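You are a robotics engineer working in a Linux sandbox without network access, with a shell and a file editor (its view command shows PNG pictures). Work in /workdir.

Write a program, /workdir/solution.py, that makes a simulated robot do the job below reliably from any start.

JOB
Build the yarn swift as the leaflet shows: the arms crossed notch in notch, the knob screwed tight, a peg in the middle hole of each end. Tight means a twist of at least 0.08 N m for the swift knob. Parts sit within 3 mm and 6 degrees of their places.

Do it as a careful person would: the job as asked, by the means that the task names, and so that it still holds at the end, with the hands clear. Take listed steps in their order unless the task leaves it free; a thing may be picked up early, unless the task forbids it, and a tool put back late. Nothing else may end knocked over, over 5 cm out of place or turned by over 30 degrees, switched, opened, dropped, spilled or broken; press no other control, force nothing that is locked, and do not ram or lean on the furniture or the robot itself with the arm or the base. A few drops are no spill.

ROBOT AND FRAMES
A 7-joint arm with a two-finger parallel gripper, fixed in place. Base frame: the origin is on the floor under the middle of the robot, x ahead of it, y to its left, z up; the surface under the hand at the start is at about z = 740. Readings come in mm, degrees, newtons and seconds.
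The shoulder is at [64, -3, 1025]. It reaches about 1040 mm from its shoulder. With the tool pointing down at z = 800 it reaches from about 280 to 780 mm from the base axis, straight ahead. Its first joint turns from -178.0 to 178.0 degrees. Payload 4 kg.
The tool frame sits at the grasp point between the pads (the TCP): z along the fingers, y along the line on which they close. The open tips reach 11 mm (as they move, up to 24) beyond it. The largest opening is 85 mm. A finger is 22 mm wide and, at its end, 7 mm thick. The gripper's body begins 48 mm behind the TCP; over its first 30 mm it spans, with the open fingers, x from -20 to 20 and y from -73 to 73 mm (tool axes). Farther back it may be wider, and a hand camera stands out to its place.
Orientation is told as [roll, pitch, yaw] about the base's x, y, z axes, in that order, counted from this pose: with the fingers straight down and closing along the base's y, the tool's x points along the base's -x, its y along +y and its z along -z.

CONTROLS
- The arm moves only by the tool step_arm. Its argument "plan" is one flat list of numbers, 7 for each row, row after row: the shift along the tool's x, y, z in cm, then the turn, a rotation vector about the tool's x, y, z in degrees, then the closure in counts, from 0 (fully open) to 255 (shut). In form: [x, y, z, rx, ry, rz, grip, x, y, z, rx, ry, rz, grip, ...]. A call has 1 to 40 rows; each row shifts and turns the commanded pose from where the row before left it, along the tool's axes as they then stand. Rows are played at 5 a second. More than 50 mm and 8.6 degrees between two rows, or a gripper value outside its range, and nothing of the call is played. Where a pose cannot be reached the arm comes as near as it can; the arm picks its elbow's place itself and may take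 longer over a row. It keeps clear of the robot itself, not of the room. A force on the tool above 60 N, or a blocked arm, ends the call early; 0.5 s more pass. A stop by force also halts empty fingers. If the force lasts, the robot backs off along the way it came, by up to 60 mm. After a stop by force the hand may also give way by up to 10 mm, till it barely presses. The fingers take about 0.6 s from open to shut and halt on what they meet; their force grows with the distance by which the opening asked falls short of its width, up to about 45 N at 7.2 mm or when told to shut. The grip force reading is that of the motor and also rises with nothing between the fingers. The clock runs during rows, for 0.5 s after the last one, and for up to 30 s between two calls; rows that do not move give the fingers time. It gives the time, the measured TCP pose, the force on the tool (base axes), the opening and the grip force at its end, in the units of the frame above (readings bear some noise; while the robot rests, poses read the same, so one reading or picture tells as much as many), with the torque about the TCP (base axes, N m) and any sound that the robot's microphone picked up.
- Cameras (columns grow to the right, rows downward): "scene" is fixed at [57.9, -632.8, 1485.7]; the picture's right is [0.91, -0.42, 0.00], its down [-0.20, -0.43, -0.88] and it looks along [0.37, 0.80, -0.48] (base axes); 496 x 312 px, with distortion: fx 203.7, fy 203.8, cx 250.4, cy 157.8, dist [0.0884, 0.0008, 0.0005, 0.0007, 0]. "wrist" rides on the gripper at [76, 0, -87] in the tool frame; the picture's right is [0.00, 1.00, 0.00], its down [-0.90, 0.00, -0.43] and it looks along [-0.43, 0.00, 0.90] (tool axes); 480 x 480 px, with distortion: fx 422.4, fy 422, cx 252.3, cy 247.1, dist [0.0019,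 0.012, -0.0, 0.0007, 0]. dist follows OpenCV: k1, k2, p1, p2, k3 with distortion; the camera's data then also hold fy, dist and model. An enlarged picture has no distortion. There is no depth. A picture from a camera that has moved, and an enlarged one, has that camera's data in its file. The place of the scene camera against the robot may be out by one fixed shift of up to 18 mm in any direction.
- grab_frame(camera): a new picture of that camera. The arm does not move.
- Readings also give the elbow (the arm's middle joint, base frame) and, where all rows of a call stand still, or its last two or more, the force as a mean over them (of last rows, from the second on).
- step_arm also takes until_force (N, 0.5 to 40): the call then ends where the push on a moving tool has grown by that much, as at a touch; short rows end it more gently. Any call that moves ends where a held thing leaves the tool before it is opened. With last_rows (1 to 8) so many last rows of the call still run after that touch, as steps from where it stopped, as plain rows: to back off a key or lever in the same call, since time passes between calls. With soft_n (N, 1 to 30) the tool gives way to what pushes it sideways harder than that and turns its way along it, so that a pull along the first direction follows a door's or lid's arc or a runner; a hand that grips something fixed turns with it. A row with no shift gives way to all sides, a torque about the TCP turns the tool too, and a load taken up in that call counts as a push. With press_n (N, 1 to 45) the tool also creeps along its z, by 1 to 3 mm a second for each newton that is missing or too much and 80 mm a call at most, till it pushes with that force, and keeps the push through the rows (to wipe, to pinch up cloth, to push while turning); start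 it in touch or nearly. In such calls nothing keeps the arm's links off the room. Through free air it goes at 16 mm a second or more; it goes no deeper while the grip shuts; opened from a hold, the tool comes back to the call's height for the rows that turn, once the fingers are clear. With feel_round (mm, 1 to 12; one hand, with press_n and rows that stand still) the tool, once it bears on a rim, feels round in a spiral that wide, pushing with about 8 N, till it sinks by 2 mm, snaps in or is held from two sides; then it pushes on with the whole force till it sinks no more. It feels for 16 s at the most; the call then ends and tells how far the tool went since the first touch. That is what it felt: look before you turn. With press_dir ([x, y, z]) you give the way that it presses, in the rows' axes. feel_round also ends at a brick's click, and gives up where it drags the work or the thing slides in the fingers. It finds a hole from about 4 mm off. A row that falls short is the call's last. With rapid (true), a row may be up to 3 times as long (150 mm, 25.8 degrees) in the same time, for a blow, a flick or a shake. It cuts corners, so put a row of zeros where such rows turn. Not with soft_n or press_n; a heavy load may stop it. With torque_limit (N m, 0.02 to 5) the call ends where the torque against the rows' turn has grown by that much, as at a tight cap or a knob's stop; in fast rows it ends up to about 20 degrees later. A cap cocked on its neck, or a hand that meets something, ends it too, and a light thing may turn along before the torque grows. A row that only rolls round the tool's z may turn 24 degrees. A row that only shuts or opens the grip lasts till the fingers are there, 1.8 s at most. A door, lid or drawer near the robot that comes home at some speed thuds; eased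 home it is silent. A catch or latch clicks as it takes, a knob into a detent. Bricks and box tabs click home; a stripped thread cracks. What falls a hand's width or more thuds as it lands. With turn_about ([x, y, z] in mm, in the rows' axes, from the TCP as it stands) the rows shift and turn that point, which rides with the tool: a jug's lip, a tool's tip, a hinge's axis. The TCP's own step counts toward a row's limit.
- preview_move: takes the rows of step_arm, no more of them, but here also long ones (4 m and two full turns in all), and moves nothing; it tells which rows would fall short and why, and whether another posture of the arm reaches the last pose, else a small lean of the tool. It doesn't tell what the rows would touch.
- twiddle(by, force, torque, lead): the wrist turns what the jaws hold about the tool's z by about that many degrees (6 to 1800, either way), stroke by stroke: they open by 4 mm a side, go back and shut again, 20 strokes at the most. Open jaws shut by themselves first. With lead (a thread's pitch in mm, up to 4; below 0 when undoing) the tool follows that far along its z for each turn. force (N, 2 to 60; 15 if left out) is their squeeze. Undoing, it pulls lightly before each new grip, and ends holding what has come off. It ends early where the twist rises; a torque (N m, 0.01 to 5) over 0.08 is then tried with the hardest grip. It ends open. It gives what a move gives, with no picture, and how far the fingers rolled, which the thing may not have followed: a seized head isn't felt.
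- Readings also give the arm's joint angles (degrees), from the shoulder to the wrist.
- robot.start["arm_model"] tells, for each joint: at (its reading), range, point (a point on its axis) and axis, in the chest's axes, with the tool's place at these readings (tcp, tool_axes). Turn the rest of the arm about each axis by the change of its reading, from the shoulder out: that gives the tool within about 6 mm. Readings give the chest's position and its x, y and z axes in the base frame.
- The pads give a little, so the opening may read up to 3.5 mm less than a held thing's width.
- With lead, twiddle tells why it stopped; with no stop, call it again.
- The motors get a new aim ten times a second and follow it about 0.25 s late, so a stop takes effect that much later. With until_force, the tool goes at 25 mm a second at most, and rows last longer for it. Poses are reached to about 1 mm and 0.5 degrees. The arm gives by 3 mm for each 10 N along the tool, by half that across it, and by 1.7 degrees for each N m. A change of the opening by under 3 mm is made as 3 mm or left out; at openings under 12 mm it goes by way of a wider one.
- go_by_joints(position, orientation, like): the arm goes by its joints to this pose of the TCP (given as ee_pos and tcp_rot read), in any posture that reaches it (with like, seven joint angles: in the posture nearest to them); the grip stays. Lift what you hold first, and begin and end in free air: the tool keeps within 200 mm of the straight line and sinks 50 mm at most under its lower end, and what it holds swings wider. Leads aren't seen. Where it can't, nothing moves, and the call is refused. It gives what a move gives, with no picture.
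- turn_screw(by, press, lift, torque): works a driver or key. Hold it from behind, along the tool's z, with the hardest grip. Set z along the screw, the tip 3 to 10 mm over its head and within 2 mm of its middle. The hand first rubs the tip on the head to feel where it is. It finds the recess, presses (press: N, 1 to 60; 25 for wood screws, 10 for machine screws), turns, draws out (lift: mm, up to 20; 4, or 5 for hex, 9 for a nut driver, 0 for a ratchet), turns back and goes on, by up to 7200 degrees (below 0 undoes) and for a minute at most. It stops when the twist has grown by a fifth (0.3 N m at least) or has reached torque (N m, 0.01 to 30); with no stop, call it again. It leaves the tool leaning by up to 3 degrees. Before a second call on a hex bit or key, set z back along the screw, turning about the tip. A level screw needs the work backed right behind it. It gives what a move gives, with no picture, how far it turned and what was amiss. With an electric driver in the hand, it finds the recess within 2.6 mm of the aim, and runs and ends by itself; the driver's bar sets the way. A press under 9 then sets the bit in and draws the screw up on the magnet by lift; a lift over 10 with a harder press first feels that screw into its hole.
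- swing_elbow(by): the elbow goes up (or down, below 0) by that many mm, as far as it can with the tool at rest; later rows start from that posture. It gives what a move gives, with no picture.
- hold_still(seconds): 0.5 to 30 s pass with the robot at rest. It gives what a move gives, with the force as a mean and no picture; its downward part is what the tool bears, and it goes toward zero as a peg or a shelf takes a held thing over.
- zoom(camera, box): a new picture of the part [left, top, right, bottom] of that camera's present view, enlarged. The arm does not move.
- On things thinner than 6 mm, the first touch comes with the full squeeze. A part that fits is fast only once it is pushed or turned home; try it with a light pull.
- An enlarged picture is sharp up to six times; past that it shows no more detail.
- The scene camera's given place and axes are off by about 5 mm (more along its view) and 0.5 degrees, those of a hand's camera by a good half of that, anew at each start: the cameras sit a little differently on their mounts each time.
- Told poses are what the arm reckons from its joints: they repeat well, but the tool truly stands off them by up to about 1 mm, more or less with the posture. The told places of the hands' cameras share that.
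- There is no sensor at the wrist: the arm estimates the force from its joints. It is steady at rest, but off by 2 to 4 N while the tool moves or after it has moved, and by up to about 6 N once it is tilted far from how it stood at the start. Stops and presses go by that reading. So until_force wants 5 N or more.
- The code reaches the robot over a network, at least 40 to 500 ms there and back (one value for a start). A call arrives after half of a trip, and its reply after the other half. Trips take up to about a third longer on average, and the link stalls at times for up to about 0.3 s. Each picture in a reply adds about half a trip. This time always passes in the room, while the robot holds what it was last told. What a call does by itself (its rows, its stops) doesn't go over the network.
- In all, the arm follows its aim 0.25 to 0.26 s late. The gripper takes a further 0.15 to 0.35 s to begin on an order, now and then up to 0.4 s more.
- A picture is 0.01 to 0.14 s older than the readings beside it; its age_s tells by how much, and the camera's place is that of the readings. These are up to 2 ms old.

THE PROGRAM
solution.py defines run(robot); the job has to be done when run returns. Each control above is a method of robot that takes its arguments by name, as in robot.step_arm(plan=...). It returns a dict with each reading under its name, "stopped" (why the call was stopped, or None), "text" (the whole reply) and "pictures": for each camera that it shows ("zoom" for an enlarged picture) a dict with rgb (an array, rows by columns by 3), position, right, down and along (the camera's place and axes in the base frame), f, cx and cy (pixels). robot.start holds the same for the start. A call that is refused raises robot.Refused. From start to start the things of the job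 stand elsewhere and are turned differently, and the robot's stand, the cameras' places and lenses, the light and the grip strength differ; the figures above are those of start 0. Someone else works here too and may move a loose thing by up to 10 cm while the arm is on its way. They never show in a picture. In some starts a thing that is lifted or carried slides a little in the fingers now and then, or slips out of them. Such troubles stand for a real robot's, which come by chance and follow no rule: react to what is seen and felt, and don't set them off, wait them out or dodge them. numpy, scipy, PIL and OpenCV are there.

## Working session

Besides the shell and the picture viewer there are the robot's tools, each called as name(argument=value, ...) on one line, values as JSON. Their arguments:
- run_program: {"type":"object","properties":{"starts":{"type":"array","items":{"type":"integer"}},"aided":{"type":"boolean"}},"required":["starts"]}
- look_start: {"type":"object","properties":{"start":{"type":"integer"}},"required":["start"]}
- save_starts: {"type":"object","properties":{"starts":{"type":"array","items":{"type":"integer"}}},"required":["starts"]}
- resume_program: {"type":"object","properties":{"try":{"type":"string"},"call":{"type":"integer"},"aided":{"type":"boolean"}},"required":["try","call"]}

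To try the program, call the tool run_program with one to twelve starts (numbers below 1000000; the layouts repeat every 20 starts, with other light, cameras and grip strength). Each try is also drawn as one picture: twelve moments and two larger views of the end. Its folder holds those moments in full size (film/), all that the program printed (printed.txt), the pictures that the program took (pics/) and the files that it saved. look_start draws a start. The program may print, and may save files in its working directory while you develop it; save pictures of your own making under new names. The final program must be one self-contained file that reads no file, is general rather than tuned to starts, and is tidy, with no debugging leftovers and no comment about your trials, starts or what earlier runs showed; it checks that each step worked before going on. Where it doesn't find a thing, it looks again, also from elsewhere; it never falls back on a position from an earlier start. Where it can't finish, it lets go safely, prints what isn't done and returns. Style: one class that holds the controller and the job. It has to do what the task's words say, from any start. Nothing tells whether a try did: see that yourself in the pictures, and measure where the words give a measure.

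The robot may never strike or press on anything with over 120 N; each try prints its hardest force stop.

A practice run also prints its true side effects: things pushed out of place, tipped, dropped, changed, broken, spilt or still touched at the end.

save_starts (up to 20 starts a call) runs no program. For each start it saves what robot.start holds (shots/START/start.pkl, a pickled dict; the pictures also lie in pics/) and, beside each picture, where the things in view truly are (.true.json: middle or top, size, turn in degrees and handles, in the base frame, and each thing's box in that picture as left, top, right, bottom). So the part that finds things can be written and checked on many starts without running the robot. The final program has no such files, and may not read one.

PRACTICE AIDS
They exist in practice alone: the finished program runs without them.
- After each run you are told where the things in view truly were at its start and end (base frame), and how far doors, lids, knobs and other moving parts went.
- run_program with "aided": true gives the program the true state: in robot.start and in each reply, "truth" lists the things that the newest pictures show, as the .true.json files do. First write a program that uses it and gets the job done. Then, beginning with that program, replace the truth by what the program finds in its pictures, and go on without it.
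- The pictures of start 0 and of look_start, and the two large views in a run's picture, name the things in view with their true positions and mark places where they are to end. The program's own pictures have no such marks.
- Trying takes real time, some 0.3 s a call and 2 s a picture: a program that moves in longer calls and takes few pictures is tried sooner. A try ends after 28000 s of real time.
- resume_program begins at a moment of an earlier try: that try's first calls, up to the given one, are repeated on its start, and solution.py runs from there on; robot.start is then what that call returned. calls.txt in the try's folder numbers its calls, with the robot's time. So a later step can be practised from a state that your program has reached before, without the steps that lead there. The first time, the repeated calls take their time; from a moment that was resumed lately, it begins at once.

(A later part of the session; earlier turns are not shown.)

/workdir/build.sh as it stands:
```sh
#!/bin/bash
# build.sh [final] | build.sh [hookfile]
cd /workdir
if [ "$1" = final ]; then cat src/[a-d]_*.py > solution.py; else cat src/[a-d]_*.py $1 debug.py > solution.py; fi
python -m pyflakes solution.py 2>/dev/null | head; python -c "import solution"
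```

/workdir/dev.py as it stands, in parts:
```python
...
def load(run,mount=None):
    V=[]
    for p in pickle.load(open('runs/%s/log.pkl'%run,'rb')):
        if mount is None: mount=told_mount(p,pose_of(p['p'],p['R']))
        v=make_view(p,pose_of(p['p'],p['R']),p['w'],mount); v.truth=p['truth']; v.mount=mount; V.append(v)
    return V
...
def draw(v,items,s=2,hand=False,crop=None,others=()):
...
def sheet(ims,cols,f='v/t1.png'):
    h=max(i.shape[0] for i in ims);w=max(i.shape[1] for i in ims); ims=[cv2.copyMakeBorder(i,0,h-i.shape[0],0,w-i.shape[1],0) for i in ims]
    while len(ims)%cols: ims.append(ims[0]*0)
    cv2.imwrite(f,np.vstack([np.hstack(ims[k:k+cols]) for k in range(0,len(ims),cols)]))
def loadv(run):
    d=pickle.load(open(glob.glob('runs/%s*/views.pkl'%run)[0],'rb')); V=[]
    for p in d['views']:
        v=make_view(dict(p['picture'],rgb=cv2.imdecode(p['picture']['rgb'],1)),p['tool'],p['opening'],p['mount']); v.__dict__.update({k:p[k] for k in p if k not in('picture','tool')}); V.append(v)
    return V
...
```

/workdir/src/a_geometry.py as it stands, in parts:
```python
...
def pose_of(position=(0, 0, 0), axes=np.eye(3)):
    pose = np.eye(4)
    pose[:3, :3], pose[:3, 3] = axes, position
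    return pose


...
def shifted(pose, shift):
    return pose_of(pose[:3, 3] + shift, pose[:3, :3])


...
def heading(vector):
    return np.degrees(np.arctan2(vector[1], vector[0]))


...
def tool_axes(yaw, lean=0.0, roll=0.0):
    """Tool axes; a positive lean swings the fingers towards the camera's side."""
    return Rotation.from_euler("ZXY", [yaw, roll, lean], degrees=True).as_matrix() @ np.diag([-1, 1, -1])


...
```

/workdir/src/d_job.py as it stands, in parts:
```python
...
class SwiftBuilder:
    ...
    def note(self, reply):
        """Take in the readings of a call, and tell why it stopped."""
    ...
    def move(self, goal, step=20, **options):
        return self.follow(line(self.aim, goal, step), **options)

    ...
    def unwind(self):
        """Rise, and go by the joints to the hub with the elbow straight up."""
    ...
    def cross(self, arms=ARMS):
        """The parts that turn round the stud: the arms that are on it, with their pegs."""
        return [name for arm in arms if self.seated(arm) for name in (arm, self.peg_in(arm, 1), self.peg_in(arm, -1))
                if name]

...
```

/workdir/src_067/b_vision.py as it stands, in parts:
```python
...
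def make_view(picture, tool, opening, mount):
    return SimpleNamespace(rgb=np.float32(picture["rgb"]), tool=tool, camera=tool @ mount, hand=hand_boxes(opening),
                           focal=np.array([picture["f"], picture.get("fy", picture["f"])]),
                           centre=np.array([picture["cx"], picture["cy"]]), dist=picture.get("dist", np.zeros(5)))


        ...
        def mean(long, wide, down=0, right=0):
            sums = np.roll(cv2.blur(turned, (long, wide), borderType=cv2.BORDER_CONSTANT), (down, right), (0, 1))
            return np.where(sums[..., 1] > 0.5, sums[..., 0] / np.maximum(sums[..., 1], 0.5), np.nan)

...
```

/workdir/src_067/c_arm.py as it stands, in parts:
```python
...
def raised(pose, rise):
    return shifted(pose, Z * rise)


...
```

```bash
cd /workdir; cat dev.py | head -40; cat src/b_vision.py | sed -n '1,175p'
```

```text
import pickle,glob,sys,time
exec(open('src/a_geometry.py').read()+open('src/b_vision.py').read())
np.set_printoptions(precision=2,suppress=True,linewidth=200)
X0=np.array([1.84,-0.1,-2.19,-0.41,0.06,0.27])
def load(run,mount=None):
    V=[]
    for p in pickle.load(open('runs/%s/log.pkl'%run,'rb')):
        if mount is None: mount=told_mount(p,pose_of(p['p'],p['R']))
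        v=make_view(p,pose_of(p['p'],p['R']),p['w'],mount); v.truth=p['truth']; v.mount=mount; V.append(v)
    return V
def tpose(t):
    c=np.array(t['centre']); R=turn(Z*t['yaw'])
    if 'arm' in t['name']: return 'arm',pose_of(c,R@turn(X*180*(t['tilt']>90)))
    k=t['name'].split()[1]; return k,pose_of(c-Z*PROFILES[k][-1,1]/2,R)
def things(v): return [tpose(t) for t in v.truth if t['name'].startswith('swift')]
def draw(v,items,s=2,hand=False,crop=None,others=()):
    im=cv2.resize(np.uint8(v.rgb)[:,:,::-1],None,fx=s,fy=s,interpolation=cv2.INTER_CUBIC)
    for k,P in items:
        e=outline(k,place(inv(P),v.camera[:3,3])); pts=place(P,e[:,:3]); h=hidden(v,pts,others)
        for q,hh in zip(project(v,pts),h): cv2.circle(im,tuple(np.int32(np.round(((q+.5)*s-.5)*8))),8,(255,0,255) if hh else (0,255,0),-1,cv2.LINE_AA,3)
    if hand:
        for b in v.hand[:8]:
            q=project(v,place(v.tool,box_corners([b]))); cv2.polylines(im,[cv2.convexHull(np.int32(q*s))],True,(0,255,255),1)
    if crop is not None:
        c=np.int32(project(v,crop[0])*s); r=crop[1]; im=cv2.copyMakeBorder(im,r,r,r,r,0)[c[1]:c[1]+2*r,c[0]:c[0]+2*r]
    return im
def sheet(ims,cols,f='v/t1.png'):
    h=max(i.shape[0] for i in ims);w=max(i.shape[1] for i in ims); ims=[cv2.copyMakeBorder(i,0,h-i.shape[0],0,w-i.shape[1],0) for i in ims]
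    while len(ims)%cols: ims.append(ims[0]*0)
    cv2.imwrite(f,np.vstack([np.hstack(ims[k:k+cols]) for k in range(0,len(ims),cols)]))
def loadv(run):
    d=pickle.load(open(glob.glob('runs/%s*/views.pkl'%run)[0],'rb')); V=[]
    for p in d['views']:
        v=make_view(dict(p['picture'],rgb=cv2.imdecode(p['picture']['rgb'],1)),p['tool'],p['opening'],p['mount']); v.__dict__.update({k:p[k] for k in p if k not in('picture','tool')}); V.append(v)
    return V
def show(v,s=1.3,**k):
    items=[(kind_of(n),p) for n,p in v.parts.items()]
    im=draw(v,[],s=s)
    for n,(kk,P) in enumerate(items):
        e=outline(kk,place(inv(P),v.camera[:3,3])); pts=place(P,e[:,:3]); h=hidden(v,pts,items[:n]+items[n+1:])


# ---------------------------------------------------------------- pictures

def told_mount(picture, tool):
    """The camera's pose in the tool frame, as the robot tells it."""
    left, _, right = np.linalg.svd(np.array([picture["right"], picture["down"], picture["along"]]).T)
    return inv(tool) @ pose_of(picture["position"], left @ right)


def make_view(picture, tool, opening, mount):
    return SimpleNamespace(rgb=np.float32(picture["rgb"]), tool=tool, camera=tool @ mount, hand=hand_boxes(opening),
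                           focal=np.array([picture["f"], picture.get("fy", picture["f"])]),
                           centre=np.array([picture["cx"], picture["cy"]]), dist=picture.get("dist", np.zeros(5)))


def project(view, points, camera=None):
    local = place(inv(view.camera if camera is None else camera), points)
    x, y = np.moveaxis(np.clip(local[..., :2] / np.maximum(local[..., 2:], 1), -2, 2), -1, 0)
    k1, k2, p1, p2, k3 = view.dist
    r2 = x * x + y * y
    bulge = 1 + r2 * (k1 + r2 * (k2 + r2 * k3))
    return view.centre + view.focal * np.stack([x * bulge + 2 * p1 * x * y + p2 * (r2 + 2 * x * x),
                                                y * bulge + 2 * p2 * x * y + p1 * (r2 + 2 * y * y)], axis=-1)


def sample(image, pixels):
    return cv2.remap(image, np.float32(pixels), None, cv2.INTER_CUBIC, borderMode=cv2.BORDER_REPLICATE)


def in_picture(view, pixels, margin):
    return ((pixels >= margin) & (pixels <= np.array(view.rgb.shape[1::-1]) - 1 - margin)).all(axis=-1)


def box_round(view, point, width):
    """The square part of a picture that shows so many mm round a point."""
    size = np.array(view.rgb.shape[1::-1])
    half = np.clip(view.focal[0] * width / 2 / norm(point - view.camera[:3, 3]), size.min() / 12, size.min() / 2.5)
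    middle = np.clip(project(view, point), half, size - half)
    return np.int32(np.r_[middle - half, middle + half]).tolist()


def behind_boxes(view, points, pose, boxes):
    """Which lines of sight to these points pass through one of the boxes."""
    eye, ends = place(inv(pose), view.camera[:3, 3]), place(inv(pose), points)
    ways = (ends - eye)[:, None]
    with np.errstate(divide="ignore", invalid="ignore"):
        first, second = (boxes[:, 0] - eye) / ways, (boxes[:, 1] - eye) / ways
    enter, leave = np.minimum(first, second).max(axis=-1), np.maximum(first, second).min(axis=-1)
    return ((enter < leave) & (enter > 0.05) & (enter < 1)).any(axis=1)


def hidden(view, points, others=()):
    """Which points lie behind the hand or behind other parts, given as (kind, pose)."""
    behind = behind_boxes(view, points, view.tool, view.hand)
    for kind, pose in others:
        if kind == "arm":
            behind |= behind_boxes(view, points, pose, ARM_BOXES + [[-1], [1]] * FLAT)
            continue
        eye, ends = place(inv(pose), view.camera[:3, 3]), place(inv(pose), points)
        ways = unit(eye - ends)
        nearest = ((Z * PROFILES[kind][-1, 1] / 2 - ends) * ways).sum(axis=1)
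        lengths = np.maximum(nearest[:, None] + np.linspace(-1, 1, 25) * PROFILES[kind].max() * 0.6, 3)
        behind |= distance(kind, ends[:, None] + ways[:, None] * lengths[..., None]).min(axis=1) < 1
    return behind


# ---------------------------------------------------------------- fitting outlines

def match_edges(view, kind, pose, reach, others=()):
    """Search across the part's expected outline, up to reach mm to each side, for its edges in the picture."""
    edges = outline(kind, place(inv(pose), view.camera[:3, 3]))
    points = place(pose, edges[:, :3])
    pixels = project(view, points)
    seen = in_picture(view, pixels, 4) & ~hidden(view, points, others)
    if seen.sum() < 6:
        return None
    edges, points, pixels = edges[seen], points[seen], pixels[seen]
    along = unit(project(view, points + 0.1 * edges[:, 3:6] @ pose[:3, :3].T) - pixels)
    across = along[:, ::-1] * [1, -1]
    outward = project(view, points + 0.1 * edges[:, 6:9] @ pose[:3, :3].T) - pixels
    across *= np.where((outward * across).sum(axis=1, keepdims=True) < 0, -1, 1)
    scale = view.focal[0] / norm(points - view.camera[:3, 3], axis=1)
    span = max(2.5, reach * np.median(scale))
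    blur = max(0.9, span / 7)
    offsets = np.arange(-round((span + 3 * blur) / blur * 2), round((span + 3 * blur) / blur * 2) + 1) * blur / 2
    line = pixels[:, None] + offsets[:, None] * across[:, None]
    colours = np.mean([sample(view.rgb, line + side * along[:, None]) for side in (-1.2, 0, 1.2)], axis=0)
    # Blur spreads bright over dark, except in linear light; so steps in brightness are placed there.
    gamma = 1 + 1.2 * edges[:, 10, None, None]
    colours = (np.maximum(colours, 0) + 15) ** gamma
    step = -7 * gaussian_filter1d(colours, 2, axis=1, order=1) / colours.mean(axis=1, keepdims=True) / gamma
    strength = (edges[:, 9:10] * (step @ TINTS[kind]) + edges[:, 10:11] * step.mean(axis=2)
                + edges[:, 11:12] * norm(step, axis=2) / np.sqrt(3))
    middle, low, high = strength[:, 1:-1], strength[:, :-2], strength[:, 2:]
    peaks = np.where((middle >= low) & (middle > high), middle, 0) * np.maximum(
        0, 1 - (offsets[1:-1] / (1.3 * span)) ** 2)
    pick = np.arange(len(peaks)), peaks.argmax(axis=1)
    fraction = (high - low)[pick] / np.maximum(2 * (2 * middle - low - high)[pick], 1e-6)
    offset = offsets[1:-1][pick[1]] + np.clip(fraction, -1, 1) * blur / 2
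    return SimpleNamespace(view=view, local=edges[:, :3], found=pixels + offset[:, None] * across, across=across,
                           scale=scale, weight=edges[:, 12], clarity=np.clip((peaks[pick] - 0.03) / 0.12, 0, 1))


def misfit(match, pose, camera=None):
    """How far, in mm, the matched edges lie from those of the part in this pose."""
    error = project(match.view, place(pose, match.local), camera) - match.found
    return (error * match.across).sum(axis=1) / match.scale


def fit(views, kind, guess, spread, reach, others=(), frame=None):
    """Fit a part to pictures. The spread is that of the guess: shifts and turns in a frame, by default at the part.

    Gives the pose, the share of the outline in view that the pictures bear out, and the amount in view.
    """
    frame, pose, lever = pose_of(guess[:3, 3]) if frame is None else frame, guess, np.eye(6)
    lever[:3, 3:] = np.radians(np.cross(np.eye(3), frame[:3, 3] - guess[:3, 3])).T
    prior = np.kron(np.eye(2), frame[:3, :3].T) @ lever / np.array(spread, float)[:, None]
    reaches = [reach * 0.6 ** k for k in range(8) if reach * 0.6 ** k > 1.0] + [1.0, 0.8]
    for reach in reaches:
        matches = [match for match in (match_edges(view, kind, pose, reach, others) for view in views) if match]
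        if not matches:
            return SimpleNamespace(pose=guess, score=0.0, amount=0.0, matches=[])
        errors = np.concatenate([misfit(match, pose) for match in matches])
        slopes = np.array([np.concatenate([misfit(match, nudged(pose, 0.05 * step)) for match in matches]) - errors
                           for step in np.eye(6)]).T / 0.05
        pixel = np.concatenate([1 / match.scale for match in matches])
        weight = np.concatenate([match.weight for match in matches])
        clarity = np.concatenate([match.clarity for match in matches])
        noise = np.maximum(0.25 * reach, 0.6 * pixel)
        step, offset = np.zeros(6), difference(pose, guess)
        for softness in (3, 2, 1.4, 1, 1, 1):
            trust = weight * clarity / (1 + ((errors + slopes @ step) / (softness * noise)) ** 2) ** 2 / (2 * noise) ** 2
            step = -np.linalg.solve(slopes.T @ (trust[:, None] * slopes) + prior.T @ prior,
                                    slopes.T @ (trust * errors) + prior.T @ prior @ offset)
        pose = nudged(pose, step)
    agreement = clarity * np.exp(-((errors + slopes @ step) / np.maximum(0.6, 1.6 * pixel)) ** 2)
    return SimpleNamespace(pose=pose, score=weight @ agreement / weight.sum(), amount=weight.sum(), matches=matches)


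def calibrate(sightings, mount, floor):
    """The camera's pose in the tool frame and the height of the board, from level parts seen in several turns of the hand.

    Each sighting is (number of the part, its pose, matched edges).
    """
    numbers = sorted({number for number, _, _ in sightings})
    poses = {number: pose for number, pose, _ in sightings}

    def errors(values):
        moved = {number: nudged(poses[number], [x, y, values[6], 0, 0, spin])
                 for number, (x, y, spin) in zip(numbers, values[7:].reshape(-1, 3))}
        misfits = [misfit(match, moved[number], match.view.tool @ nudged(mount, values[:6]))
                   * np.sqrt(match.weight) * match.clarity for number, _, match in sightings]
        return np.concatenate(misfits)

    def residuals(values):
        soft = 0.3 * np.arcsinh(errors(values) / 0.3)
        level = floor + values[6] - TABLE - BOARD_THICKNESS
        return np.r_[soft, values[:3] / 3, values[3:6] / 0.4, level / 1.0, values[7:] / 30]

    values = least_squares(residuals, np.zeros(7 + 3 * len(numbers)), max_nfev=20).x
    return nudged(mount, values[:6]), floor + values[6]


# ---------------------------------------------------------------- searching whole pictures

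def overhead(view, centre, size, step, angle=0.0, others=()):
    """The picture as a map of the level plane through centre: log colours, where they are seen, and the places."""
    ticks = np.arange(-size / 2, size / 2, step)
    grid = centre + ticks[None, :, None] * direction(angle) + ticks[:, None, None] * direction(angle + 90)
    pixels = project(view, grid)
    coarse = grid[::4, ::4]
    covered = hidden(view, coarse.reshape(-1, 3), others).reshape(coarse.shape[:2])
    covered = cv2.resize(cv2.dilate(np.uint8(covered), np.ones((3, 3))), grid.shape[:2], interpolation=cv2.INTER_NEAREST)
    colours = np.log(np.maximum(sample(cv2.GaussianBlur(view.rgb, (0, 0), 0.7), pixels), 0) + 15)
```

```bash
cd /workdir; sed -n '/^def outline/,/^def [a-z_]*(.*\n/p' src/a_geometry.py | head -5; sed -n '/^def arm_outline\|^def edges_of\|^def outline/,$p' src/a_geometry.py | head -70; awk '$1>1058 && $1<1092' runs/069_start101/log.txt | grep "LOOK.*115\|PEG" | cut -c1-100 | paste - - | awk '{print $3,$12,$13,$14,$15,$16,$17,$20}'
```

```text
def outline(kind, eye):
    """Edges as rows of edge_set, without those that the part itself hides."""
    edges = arm_outline(eye) if kind == "arm" else turned_outline(kind, eye)
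    rays = edges[:, None, :3] + unit(eye - edges[:, None, :3]) * np.geomspace(2, 100, 20)[:, None]
    return edges[distance(kind, rays).min(axis=1) > -0.2]
def arm_outline(eye):
    """The edges of an arm that show from a viewpoint in its frame."""
    edges = []
    for index, box in enumerate(ARM_BOXES):
        for along, first, second in ((0, 1, 2), (1, 0, 2), (2, 0, 1)):
            if index == 1 and along != 0:
                continue
            for i, j in product((0, 1), repeat=2):
                ends = box.copy()
                ends[:, first], ends[:, second] = box[i, first], box[j, second]
                normals = np.eye(3)[[first, second]] * [[2 * i - 1], [2 * j - 1]]
                facing = normals @ (eye - ends[0])
                if facing[0] * facing[1] < 0:
                    points = spaced(ends[0], ends[1], 6 if along == 0 else 3)
                    in_notch = along != 0 and abs(ends[0, 0]) < NOTCH
                    if in_notch and ends[:, 2].min() < 0:
                        continue
                    edges.append(edge_set(points, np.eye(3)[along], normals.sum(axis=0),
                                          CREASE if in_notch else RIMS["arm"], 0.5 if facing.max() > -facing.min() else 0.15))
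    if abs(eye[2]) > 0.3 * abs(eye[1]) + ARM_HEIGHT:
        face = np.sign(eye[2]) * ARM_HEIGHT / 2
        edges += [circle_edges(np.array([s, 0, face]), HOLE_RADIUS, 24, HOLE, -1) for s in OPEN_HOLES]
        edges.append(circle_edges(Z * min(face, 0), BORE_RADIUS, 24, HOLE, -1))
    return np.concatenate(edges)


def turned_outline(kind, eye):
    """The silhouette of a turned part, and its sharpest creases, from a viewpoint in its frame."""
    profile = PROFILES[kind]
    slopes = unit(np.diff(profile, axis=0))
    normals = np.c_[slopes[:, 1], -slopes[:, 0]]
    edges = [circle_edges(Z * (WASHER_TOP - 0.5), WASHER_RADIUS, 100, BRIGHTER)] if kind == "foot" else []
    for k in range(1, len(profile) - 1):
        (radius, height), before, after = profile[k], normals[k - 1], normals[k]
        if before[0] * after[1] - before[1] * after[0] <= 0:
            continue
        spokes = ring(int(24 + 2 * radius))
        points = radius * spokes + Z * height
        faces = [spokes * normal[0] + Z * normal[1] for normal in (before, after)]
        front = [((eye - points) * face).sum(axis=1) > 0 for face in faces]
        parts = points, np.cross(Z, spokes), faces[0] + faces[1]
        if k == len(profile) - 2 and kind != "knob" and front[1].all():
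            edges.append(edge_set(*parts, CREASE))
        elif kind != "foot" or radius == profile[:, 0].max():
            edges.append(edge_set(*parts, RIMS[kind], 0.3 if kind == "foot" else 1)[front[0] != front[1]])
    for start, end, slope, normal in zip(profile, profile[1:], slopes, normals):
        if normal[0] < 0.1 or kind == "foot" or norm(eye[:2]) < 1:
            continue
        cosine = (start[0] - normal[1] / normal[0] * (eye[2] - start[1])) / norm(eye[:2])
        if abs(cosine) < 1:
            steps = spaced(start, end, 2.5)
            for side in (-1, 1):
                spoke = direction(heading(eye) + side * np.degrees(np.arccos(cosine)))
                edges.append(edge_set(steps[:, :1] * spoke + steps[:, 1:] * Z, slope[0] * spoke + slope[1] * Z,
                                      normal[0] * spoke + normal[1] * Z, RIMS[kind]))
    return np.concatenate(edges)


def outline(kind, eye):
    """Edges as rows of edge_set, without those that the part itself hides."""
    edges = arm_outline(eye) if kind == "arm" else turned_outline(kind, eye)
    rays = edges[:, None, :3] + unit(eye - edges[:, None, :3]) * np.geomspace(2, 100, 20)[:, None]
    return edges[distance(kind, rays).min(axis=1) > -0.2]
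154 rel r 0.35 t 0.11 z z
156 rel r 0.40 t 0.06 z z
158 rel r 0.36 t 0.12 z z
160 rel r 0.43 t 0.16 z z
162 rel r -0.12 t -0.36 z z
164 rel r -0.19 t -0.21 z z
166 rel r -0.57 t 1.07 z z
168 rel r -0.17 t 0.11 z z
170 rel r -0.43 t 1.34 z z
172 rel r -0.13 t -0.01 z z
174 rel r -0.01 t 0.04 z z
```

```bash
cd /workdir; python - <<'E'
from dev import *
V=loadv('069_start101')
ims=[]
for i in (163,164,166,170):
    v=V[i]; n=V[i+1 if i%2==0 else i+2]
    ims.append(draw(v,[('arm',n.parts['lower arm']),('peg',n.parts[n.held])],s=1.1))
sheet(ims,2)
for i in range(159,175): print(i,V[i].tool[:3,3],V[i].in_hand[:3,3],V[i].in_hand[:3,2]*57.3,V[i].parts['lower arm'][:3,3],round(heading(V[i].parts['lower arm'][:3,0]),2))
E
```

```text
Traceback (most recent call last):
  File "<stdin>", line 2, in <module>
  File "/workdir/dev.py", line 34, in loadv
    v=make_view(dict(p['picture'],rgb=cv2.imdecode(p['picture']['rgb'],1)),p['tool'],p['opening'],p['mount']); v.__dict__.update({k:p[k] for k in p if k not in('picture','tool')}); V.append(v)
                                      ~~~~~~~~~~~~^^^^^^^^^^^^^^^^^^^^^^^
cv2.error: OpenCV(4.12.0) /io/opencv/modules/imgcodecs/src/loadsave.cpp:1266: error: (-215:Assertion failed) !buf.empty() in function 'imdecode_'
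```

View /workdir/v/t1.png

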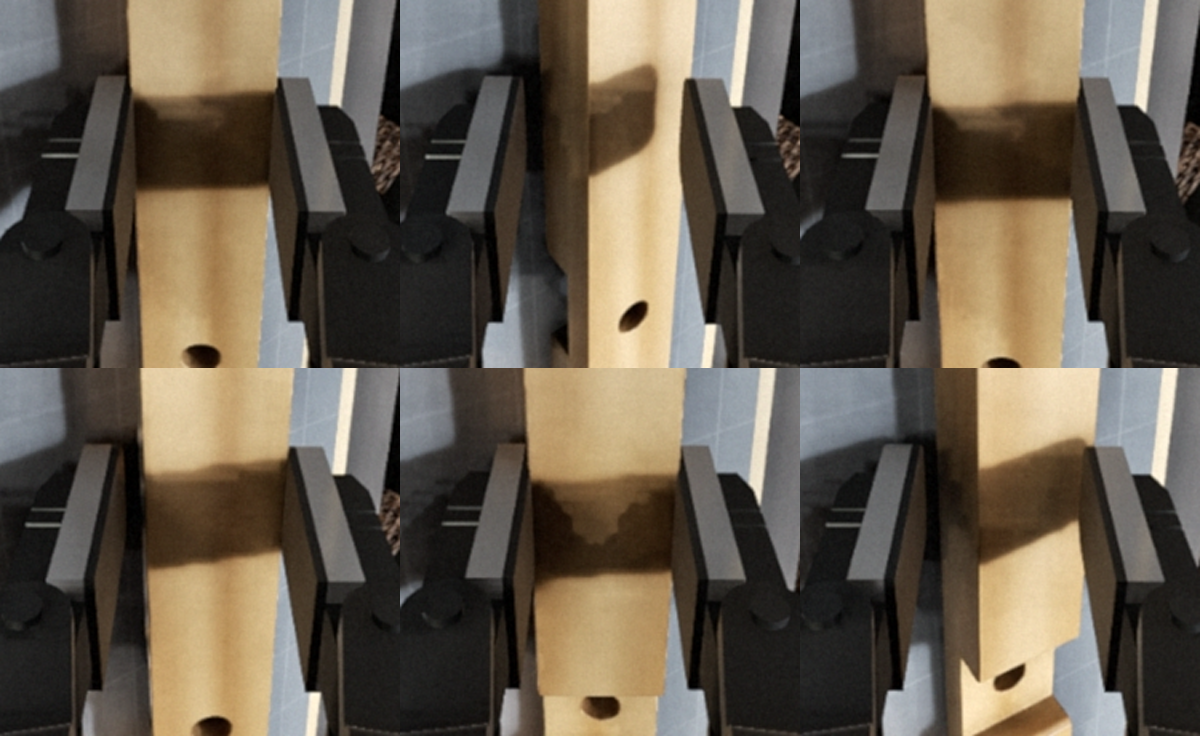

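```bash
cd /workdir; python - <<'E'
s=open('dev.py').read()
s=s.replace("rgb=cv2.imdecode(p['picture']['rgb'],1))","rgb=np.zeros((4,4,3)) if p['picture']['rgb'] is None else cv2.imdecode(p['picture']['rgb'],1))")
s=s.replace("def loadv(run):","def loadv(run,last=None):").replace("    for p in d['views']:\n        v=make_view(dict","    for p in d['views'][:last]:\n        v=make_view(dict")
open('dev.py','w').write(s)
E
python - <<'E'
from dev import *
V=loadv('069_start101',200)
ims=[]
for i in (163,164,166,170):
    v=V[i]; n=V[i+1 if i%2==0 else i+2]
    ims.append(draw(v,[('arm',n.parts['lower arm']),('peg',v.tool@n.in_hand)],s=1.1))
sheet(ims,2)
for i in range(159,175,2): print(i,V[i].tool[:3,3],V[i].in_hand[:3,3],V[i].in_hand[:3,2]*57.3,V[i].parts['lower arm'][:3,3],round(heading(V[i].parts['lower arm'][:3,0]),2))
E
```

```text
159 [622.2 211.7 879.3] [-18.56   0.03  69.9 ] [ 14.95  -0.54 -55.31] [514.7  318.23 798.05] 135.09
161 [621.3 211.8 877.2] [-18.51   0.01  69.85] [ 14.95  -0.52 -55.31] [514.7  318.23 798.05] 135.11
163 [621.2 212.  875. ] [-18.63  -0.02  69.89] [ 14.99  -0.5  -55.3 ] [514.7  318.23 798.05] 135.07
165 [621.6 211.8 873. ] [-18.4   -0.1   69.85] [ 14.9   -0.46 -55.33] [514.7  318.23 798.05] 135.09
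167 [621.7 211.9 870.8] [-17.09  -0.5   69.95] [ 14.27  -0.24 -55.49] [514.7  318.23 798.05] 135.09
169 [621.7 211.9 870.2] [-18.26  -0.21  69.66] [ 14.92  -0.4  -55.32] [514.7  318.23 798.05] 135.16
171 [621.9 211.9 867.6] [-17.    -0.51  69.97] [ 14.22  -0.23 -55.51] [514.7  318.23 798.05] 135.14
173 [621.7 212.  865.5] [-18.25  -0.26  69.53] [ 14.97  -0.37 -55.31] [514.7  318.23 798.05] 135.11
```

View /workdir/v/t1.png

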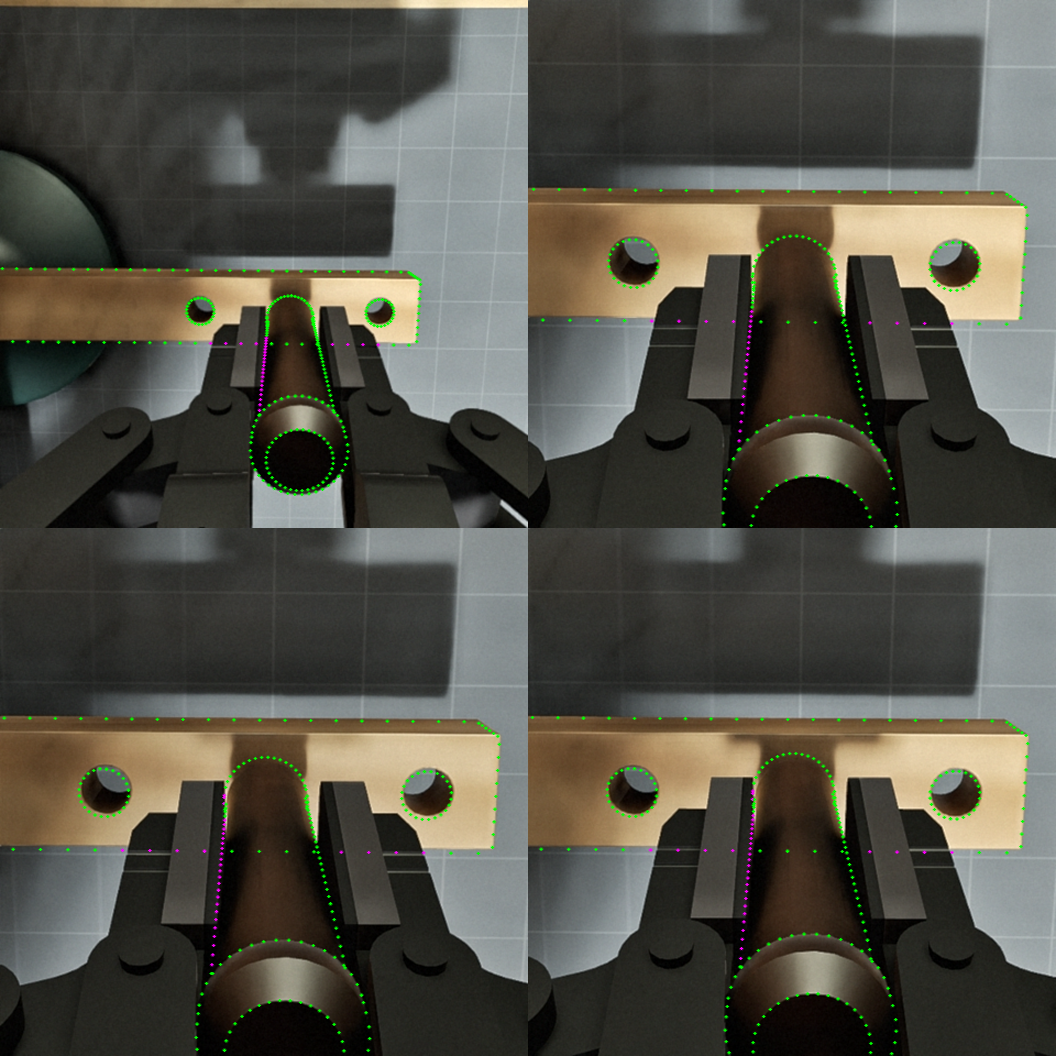

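```bash
cd /workdir; cat > an_r.py <<'E'
import re,glob,sys,pickle,numpy as np
np.set_printoptions(precision=2,suppress=True,linewidth=200)
R=[]
for f in sorted(sum([glob.glob('runs/%s*/log.txt'%a) for a in sys.argv[1:]],[])):
    V=pickle.load(open(f.replace('log.txt','views.pkl'),'rb'))['views']; cur=None
    for l in open(f):
        m=re.match(r'\s*[\d.]+ +lower_peg (\w+) arm (\S+)',l)
        if m: cur=[]; arm=m[1]+' arm'; R.append((f[5:-8],m[1][0]+m[2],cur))
        if 'insert_peg' in l: cur=None
        m=re.search(r'LOOK (\d+)',l)
        if m: i=int(m[1])
        m=re.search(r'PEG rel r (\S+) t (\S+) z (\S+) mouth z (\S+)',l)
        if m and cur is not None and i+1<len(V):
            v=V[i]; p=v['parts'][v['held']][:3,3]; u=(p-v['parts'][arm][:3,3])*[1,1,0]; u/=np.linalg.norm(u); B=np.array([u,np.cross([0,0,1],u),[0,0,1]])
            cur.append(np.r_[[float(x) for x in m.groups()],B@v['tool'][:3,:3]@V[i+1]['in_hand'][:3,3],v['tool'][:3,3]])
S=[]
for run,h,c in R:
    c=np.array(c)
    if len(c)<7: continue
    med=np.median(c[:5,4:7],axis=0); dev=c[:,4:7]-med; fix=c[:,:3]-dev; sink=c[:,3]-np.median(c[:5,3])
    S.append((fix,dev,sink))
    k=np.nonzero(sink[:12]<-0.9)[0]
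    if len(k): print(run,h,'sank at',k[0],'%.1f'%sink[k[0]],'r',fix[2:k[0]+1,0],'t',fix[3:k[0]+1,1])
F=np.array([s[0][:12] for s in S if len(s[0])>=12]); D=np.array([s[1][:12] for s in S if len(s[0])>=12])
print(len(F)); print('r mean',F[:,:,0].mean(0),'\nr sd',F[:,:,0].std(0),'\nt sd',F[:,:,1].std(0),'\nz sd',F[:,:,2].std(0))
print('dev r sd',D[:,:,0].std(0),'\ndev t sd',D[:,:,1].std(0),'\ndev t mean',D[:,:,1].mean(0))
print('step r sd',np.diff(F[:,:,0],axis=1).std(0)); print('corr', np.corrcoef(F[:,4:,0].T)[0])
print('P(r<-0.2) in hole',(F[:,5:,0]<-0.2).mean(),'any',(F[:,5:,0]<-0.2).any(1).mean(),' P(r>0.55)',(F[:,5:,0]>0.55).any(1).mean())
E
python an_r.py 067 069
```

```text
069_start101 l-1 sank at 8 -1.1 r [-0.38 -0.37  0.39  0.86  0.24 -0.24 -0.26] t [-0.26  0.51  0.06 -3.88 -5.88 -5.72]
069_start102 u1 sank at 6 -1.8 r [-0.25 -0.28 -0.29 -0.32 -0.26] t [-0.    0.12  0.23  0.11]
103
r mean [0.07 0.07 0.12 0.12 0.11 0.08 0.11 0.1  0.14 0.14 0.14 0.14] 
r sd [0.32 0.28 0.31 0.3  0.26 0.28 0.23 0.23 0.21 0.22 0.22 0.23] 
t sd [0.32 0.33 0.28 0.29 0.27 0.21 0.44 0.62 0.6  0.62 0.61 0.62] 
z sd [0.92 0.88 0.89 0.87 0.93 0.88 0.89 0.9  0.9  0.91 0.97 1.08]
dev r sd [0.08 0.06 0.03 0.06 0.12 0.12 0.16 0.18 0.19 0.21 0.21 0.21] 
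dev t sd [0.08 0.05 0.03 0.05 0.1  0.1  0.39 0.65 0.64 0.66 0.69 0.67] 
dev t mean [-0.   -0.   -0.    0.01 -0.02  0.01  0.05  0.12  0.05  0.07  0.09  0.04]
step r sd [0.45 0.42 0.4  0.36 0.36 0.28 0.22 0.18 0.2  0.18 0.13]
corr [ 1.    0.12  0.24  0.12  0.33  0.09  0.01 -0.03]
P(r<-0.2) in hole 0.0970873786407767 any 0.3106796116504854  P(r>0.55) 0.07766990291262135
```

```bash
cd /workdir; cat >> an_r.py <<'E'
A=[];H=[]
for run,h,c in R:
    c=np.array(c)
    if len(c)<12: continue
    p=c[:12,7:9]; o=p[0]-[64,-3]; o/=np.linalg.norm(o); A.append(np.c_[p@o,p@[-o[1],o[0]]]); H.append(h)
A=np.array(A); H=np.array(H); d=np.diff(A,axis=1)
print('abs step sd, from robot: radial',d[:,:,0].std(0),'\n tangential',d[:,:,1].std(0))
for h in set(H):
    B=A[H==h]; print(h,len(B),'rad sd',(B-B[:,6:].mean(1,keepdims=True))[:,:,0].std(0),'tan sd',(B-B[:,6:].mean(1,keepdims=True))[:,:,1].std(0))
print('lag1 corr of steps',[np.corrcoef(d[:,3:-1,k].ravel(),d[:,4:,k].ravel())[0,1] for k in (0,1)])
for B in A[30:44]: print(' '.join('%4.1f'%x for x in B[:,1]-B[6:,1].mean()),'|',' '.join('%4.1f'%x for x in B[:,0]-B[6:,0].mean()))
E
python an_r.py 067 069 | tail -21
```

```text
abs step sd, from robot: radial [0.52 0.37 0.42 0.38 0.33 0.27 0.29 0.27 0.21 0.24 0.25] 
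 tangential [0.51 0.52 0.48 0.43 0.42 0.33 0.23 0.24 0.24 0.23 0.21]
l-1 39 rad sd [0.36 0.39 0.35 0.33 0.34 0.27 0.26 0.21 0.18 0.16 0.2  0.17] tan sd [0.35 0.41 0.29 0.31 0.24 0.28 0.2  0.17 0.14 0.14 0.2  0.22]
u1 12 rad sd [0.4  0.25 0.29 0.33 0.21 0.24 0.12 0.23 0.21 0.13 0.17 0.23] tan sd [0.34 0.51 0.5  0.39 0.45 0.25 0.23 0.2  0.16 0.22 0.12 0.19]
l1 39 rad sd [0.47 0.43 0.34 0.44 0.35 0.27 0.2  0.17 0.14 0.16 0.15 0.2 ] tan sd [0.35 0.35 0.49 0.36 0.38 0.36 0.25 0.18 0.19 0.15 0.18 0.21]
u-1 13 rad sd [0.45 0.49 0.4  0.37 0.29 0.21 0.15 0.17 0.12 0.13 0.18 0.15] tan sd [0.25 0.41 0.42 0.29 0.41 0.26 0.14 0.16 0.15 0.12 0.08 0.11]
lag1 corr of steps [np.float64(-0.3783865929251333), np.float64(-0.38067818430945444)]
-0.3 -0.3 -0.2 -0.1 -0.1 -0.0 -0.2 -0.1 -0.1  0.0  0.2  0.2 | -0.8 -0.3 -0.2  0.3 -0.2 -0.1 -0.1 -0.2  0.4  0.1  0.0 -0.3
-0.6 -0.5 -0.7 -0.5  0.4 -0.7  0.2 -0.1  0.1  0.1 -0.3 -0.0 | -0.0 -0.2 -0.3 -0.2 -0.7  0.2 -0.5 -0.2 -0.3  0.1  0.4  0.4
 0.7  0.6  0.5 -0.3 -0.0  0.1 -0.1  0.1 -0.0  0.1 -0.0 -0.0 |  0.3  0.3  0.4  0.1 -0.7 -0.4 -0.2  0.0 -0.1  0.2  0.2 -0.1
-0.1 -0.0  0.0 -0.1  0.1  0.0  0.0 -0.1 -0.1  0.1  0.0  0.1 |  0.5 -0.0 -0.2 -0.1 -0.2 -0.2 -0.1 -0.0  0.1 -0.1 -0.1  0.2
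 0.3 -0.1 -0.0 -0.1 -0.1 -0.1 -0.1  0.3  0.1  0.1  0.2 -0.6 | -0.7 -0.3 -0.2 -0.3  0.1  0.2  0.0 -0.4  0.0  0.1  0.4 -0.2
 0.8  0.1  0.7  0.7  0.1 -0.8 -0.2  0.2 -0.1  0.2  0.0 -0.1 | -0.4  0.8 -0.2 -0.1  0.8  0.4  0.2  0.4 -0.0 -0.1 -0.2 -0.3
 0.0  0.0 -0.2 -0.1 -0.2 -0.1 -0.1 -0.1  0.1 -0.1  0.1  0.1 | -0.2 -0.2  0.0 -0.1  0.0 -0.1 -0.1 -0.3 -0.0  0.0  0.1  0.2
 0.2 -0.7 -0.1  0.1  0.0  0.4  0.0  0.0 -0.0 -0.0 -0.1  0.0 | -0.5 -1.1 -0.4 -0.4 -0.2 -0.2 -0.1  0.1 -0.0  0.1 -0.1  0.1
 0.4  0.6  0.6  0.7  0.7  0.1 -0.1 -0.0  0.0 -0.1  0.1  0.1 | -0.4 -0.5 -0.5 -0.5 -0.3 -0.1 -0.0 -0.1  0.0 -0.0  0.2 -0.1
 0.2 -0.4 -0.5 -0.4  0.3  0.2  0.2 -0.1 -0.1  0.0 -0.1  0.0 |  0.3  0.2 -0.1  0.0 -0.7 -0.4 -0.0 -0.1 -0.1 -0.0 -0.1  0.3
 0.1 -0.3 -0.3 -0.3 -0.2 -0.4 -0.3 -0.5  0.5  0.1  0.1  0.1 |  0.6 -0.4 -0.3 -0.4 -0.2 -0.2 -0.3 -0.3  0.0  0.3  0.2 -0.0
 0.5 -0.6  0.0  0.2  1.0  0.1 -0.1 -0.2  0.1 -0.2 -0.1  0.5 |  0.4 -0.1 -0.5 -0.6 -0.2 -0.3 -0.0 -0.1  0.1  0.3  0.2 -0.4
 0.1  0.0  0.2 -0.2  0.1  0.1  0.1  0.0 -0.1  0.1 -0.1 -0.0 |  0.1  0.4  0.2 -0.3  0.1  0.1 -0.1 -0.1  0.0  0.1 -0.0  0.1
 0.4  0.3  0.2  0.6  0.5  0.4 -0.3 -0.2  0.0  0.2  0.1  0.2 | -0.1 -0.1  0.1  0.1 -0.2  0.1 -0.4  0.3  0.2 -0.1  0.0  0.0
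```

```bash
cd /workdir; cat > h_x.py <<'E'

LIMIT = 1e9
def HOOK(b):
    b.unwind(); rng = np.random.default_rng(int(b.tool[0, 3])); R = []
    spots = [((410, 282), -45), ((622, 283), -135), ((409, 494), -135), ((410, 282), 135)]
    for k in range(16):
        for var in ('plain', 'wait', 'one', 'corr'):
            xy, yaw = spots[k % 4]; entry = pose_of((*(xy + rng.normal(size=2) * 5), 900), tool_axes(yaw, 15))
            b.move(shifted(entry, (*rng.normal(size=2) * 40, 90)), 30); b.move(raised(entry, 50), 16); b.move(raised(entry, 42), 5)
            if var == 'wait': b.note(b.robot.hold_still(seconds=12)); b.aim = raised(entry, 42)
            E = []; goal = entry
            for i in range(20):
                h = 40 - (i if var == 'one' else 2 * i)
                b.move(raised(entry, h), gain=0); e = (b.tool - raised(goal, h))[:3, 3]; E.append(e)
                if var == 'corr': entry = shifted(entry, -np.clip(e, -1, 1) / (i + 1.5))
                _tm.sleep(1.0)
            R.append((var, k % 4, np.array(xy), np.array(E)))
    _pk.dump(R, open('stairs.pkl', 'wb'))
    return True
E
./build.sh h_x.py
```

```text
(no output)
```

run_program(starts=[2,22], aided=true)

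```text
start 2: the program ran to its end; ended at 3406 s after 1552 calls; force stops 0; side effects: none; picture: runs/070_start2/film.png
truly, at the start (base frame, mm): swift arm middle [395.0, 268.0, 758.0], turned -45.0 degrees; swift arm middle [435.0, 308.0, 758.0], turned -45.0 degrees; swift peg middle [296.0, 516.0, 802.0], turned -45.0 degrees; swift peg middle [254.0, 558.0, 802.0], turned -45.0 degrees; swift peg middle [346.0, 565.0, 802.0], turned -45.0 degrees; swift peg middle [303.0, 608.0, 802.0], turned -45.0 degrees; swift knob middle [693.0, 290.0, 762.0], turned 170.0 degrees; yarn swift project board middle [491.0, 364.0, 752.0], turned -45.0 degrees; swift foot middle [515.0, 388.0, 785.0], turned -45.0 degrees
truly, at the end (base frame, mm): swift arm middle [395.0, 268.0, 758.0], turned -45.0 degrees; swift arm middle [435.0, 308.0, 758.0], turned -45.0 degrees; swift peg middle [296.0, 516.0, 802.0], turned -45.0 degrees; swift peg middle [346.0, 565.0, 802.0], turned -45.0 degrees; swift peg middle [303.0, 608.0, 802.0], turned -45.0 degrees; swift knob middle [693.0, 290.0, 762.0], turned 170.0 degrees; yarn swift project board middle [491.0, 364.0, 752.0], turned -45.0 degrees; swift foot middle [515.0, 388.0, 785.0], turned -45.0 degrees

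start 22: the program ran to its end; ended at 3483 s after 1553 calls; force stops 0; side effects: none; picture: runs/070_start22/film.png
truly, at the start (base frame, mm): swift arm middle [395.0, 268.0, 758.0], turned -45.0 degrees; swift arm middle [435.0, 308.0, 758.0], turned -45.0 degrees; swift peg middle [296.0, 516.0, 802.0], turned -45.0 degrees; swift peg middle [254.0, 558.0, 802.0], turned -45.0 degrees; swift peg middle [346.0, 565.0, 802.0], turned -45.0 degrees; swift peg middle [303.0, 608.0, 802.0], turned -45.0 degrees; swift knob middle [693.0, 290.0, 762.0], turned 170.0 degrees; swift foot middle [515.0, 388.0, 785.0], turned -45.0 degrees; yarn swift project board middle [491.0, 364.0, 752.0], turned -45.0 degrees
truly, at the end (base frame, mm): swift arm middle [395.0, 268.0, 758.0], turned -45.0 degrees; swift arm middle [435.0, 308.0, 758.0], turned -45.0 degrees; swift peg middle [296.0, 516.0, 802.0], turned -45.0 degrees; swift peg middle [254.0, 558.0, 802.0], turned -45.0 degrees; swift peg middle [346.0, 565.0, 802.0], turned -45.0 degrees; swift peg middle [303.0, 608.0, 802.0], turned -45.0 degrees; swift knob middle [693.0, 290.0, 762.0], turned 170.0 degrees; yarn swift project board middle [491.0, 364.0, 752.0], turned -45.0 degrees; swift foot middle [515.0, 388.0, 785.0], turned -45.0 degrees
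```

```bash
cd /workdir; python - <<'E'
import pickle,numpy as np
np.set_printoptions(precision=2,suppress=True,linewidth=200)
R=sum([pickle.load(open('runs/070_start%d/stairs.pkl'%s,'rb')) for s in (2,22)],[])
for var in ('plain','wait','one','corr'):
    A=[]
    for v,k,xy,E in R:
        if v!=var: continue
        o=xy-[64,-3]; o=o/np.linalg.norm(o); A.append(np.c_[E[:,:2]@o,E[:,:2]@[-o[1],o[0]],E[:,2]])
    A=np.array(A); m=A[:,10:].mean(1,keepdims=True); B=A-m
    g=lambda x:np.sqrt((x**2).reshape(len(x),-1,2).mean((0,2)))
    print(var,len(A),'offset sd',m.std(0)[0],'\n rad',g(B[:,:,0]),'\n tan',g(B[:,:,1]),'\n z  ',g(B[:,:,2]))
E
```

```text
plain 32 offset sd [110.8   72.65  11.9 ] 
 rad [8.95 7.71 6.44 5.21 3.92 2.66 1.37 0.38 1.39 2.64] 
 tan [9.84 8.28 6.83 5.44 4.04 2.74 1.36 0.43 1.37 2.67] 
 z   [21.62 18.52 15.34 12.22  9.16  6.14  3.09  0.78  3.14  6.02]
wait 32 offset sd [109.46  67.85  12.64] 
 rad [7.31 6.25 5.23 4.34 3.24 2.14 1.19 0.33 1.11 2.24] 
 tan [6.48 5.4  4.53 3.6  2.7  1.73 0.88 0.3  0.91 1.72] 
 z   [22.78 19.5  16.16 12.83  9.62  6.41  3.26  0.81  3.29  6.34]
one 32 offset sd [110.66  62.24  16.52] 
 rad [7.02 6.03 5.09 4.13 3.15 2.03 1.09 0.3  1.05 2.12] 
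 tan [5.15 4.37 3.58 2.82 2.15 1.46 0.78 0.26 0.75 1.42] 
 z   [11.59  9.89  8.26  6.59  4.9   3.25  1.7   0.49  1.65  3.26]
corr 32 offset sd [110.35  58.41  14.64] 
 rad [5.52 4.77 4.02 3.25 2.49 1.69 0.82 0.29 0.82 1.6 ] 
 tan [3.28 2.76 2.23 1.84 1.28 0.92 0.45 0.27 0.52 0.78] 
 z   [23.4  19.94 16.57 13.23  9.8   6.56  3.42  0.87  3.38  6.55]
```

```bash
cd /workdir; python - <<'E'
import pickle,numpy as np
np.set_printoptions(precision=2,suppress=True,linewidth=200)
R=sum([pickle.load(open('runs/070_start%d/stairs.pkl'%s,'rb')) for s in (2,22)],[])
print(''.join('%d'%k if np.abs(E).max()<3 else '.' for v,k,xy,E in R))
for var in ('plain','wait','one','corr'):
    A=[]
    for v,k,xy,E in R:
        if v!=var or np.abs(E).max()>3: continue
        o=xy-[64,-3]; o=o/np.linalg.norm(o); A.append(np.c_[E[:,:2]@o,E[:,:2]@[-o[1],o[0]],E[:,2]])
    A=np.array(A); m=A[:,10:].mean(1,keepdims=True); B=A-m
    g=lambda x:np.sqrt((x**2).reshape(len(x),-1,2).mean((0,2)))
    print(var,len(A),'offset rms',np.sqrt((m**2).mean(0))[0],'\n rad',g(B[:,:,0]),'\n tan',g(B[:,:,1]),'\n z  ',g(B[:,:,2]))
E
```

```text
0000111122223333................................................0000111122223333................................................
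plain 8 offset rms [0.17 0.41 0.2 ] 
 rad [0.19 0.15 0.13 0.1  0.12 0.17 0.13 0.12 0.13 0.17] 
 tan [0.17 0.12 0.17 0.12 0.11 0.11 0.11 0.09 0.08 0.1 ] 
 z   [0.2  0.22 0.15 0.18 0.13 0.12 0.09 0.12 0.16 0.16]
wait 8 offset rms [0.19 0.15 0.19] 
 rad [0.22 0.26 0.23 0.29 0.21 0.15 0.17 0.1  0.16 0.17] 
 tan [0.34 0.34 0.33 0.36 0.27 0.17 0.21 0.18 0.17 0.26] 
 z   [0.26 0.23 0.22 0.24 0.18 0.17 0.12 0.14 0.14 0.19]
one 8 offset rms [0.31 0.21 0.25] 
 rad [0.15 0.22 0.14 0.09 0.11 0.24 0.09 0.13 0.13 0.13] 
 tan [0.21 0.18 0.17 0.16 0.13 0.13 0.11 0.12 0.12 0.11] 
 z   [0.37 0.3  0.24 0.18 0.19 0.14 0.1  0.11 0.12 0.14]
corr 8 offset rms [0.11 0.18 0.12] 
 rad [0.26 0.32 0.17 0.28 0.25 0.24 0.18 0.18 0.16 0.24] 
 tan [0.42 0.38 0.3  0.24 0.3  0.22 0.25 0.3  0.23 0.24] 
 z   [0.43 0.25 0.33 0.32 0.3  0.18 0.16 0.14 0.14 0.12]
```

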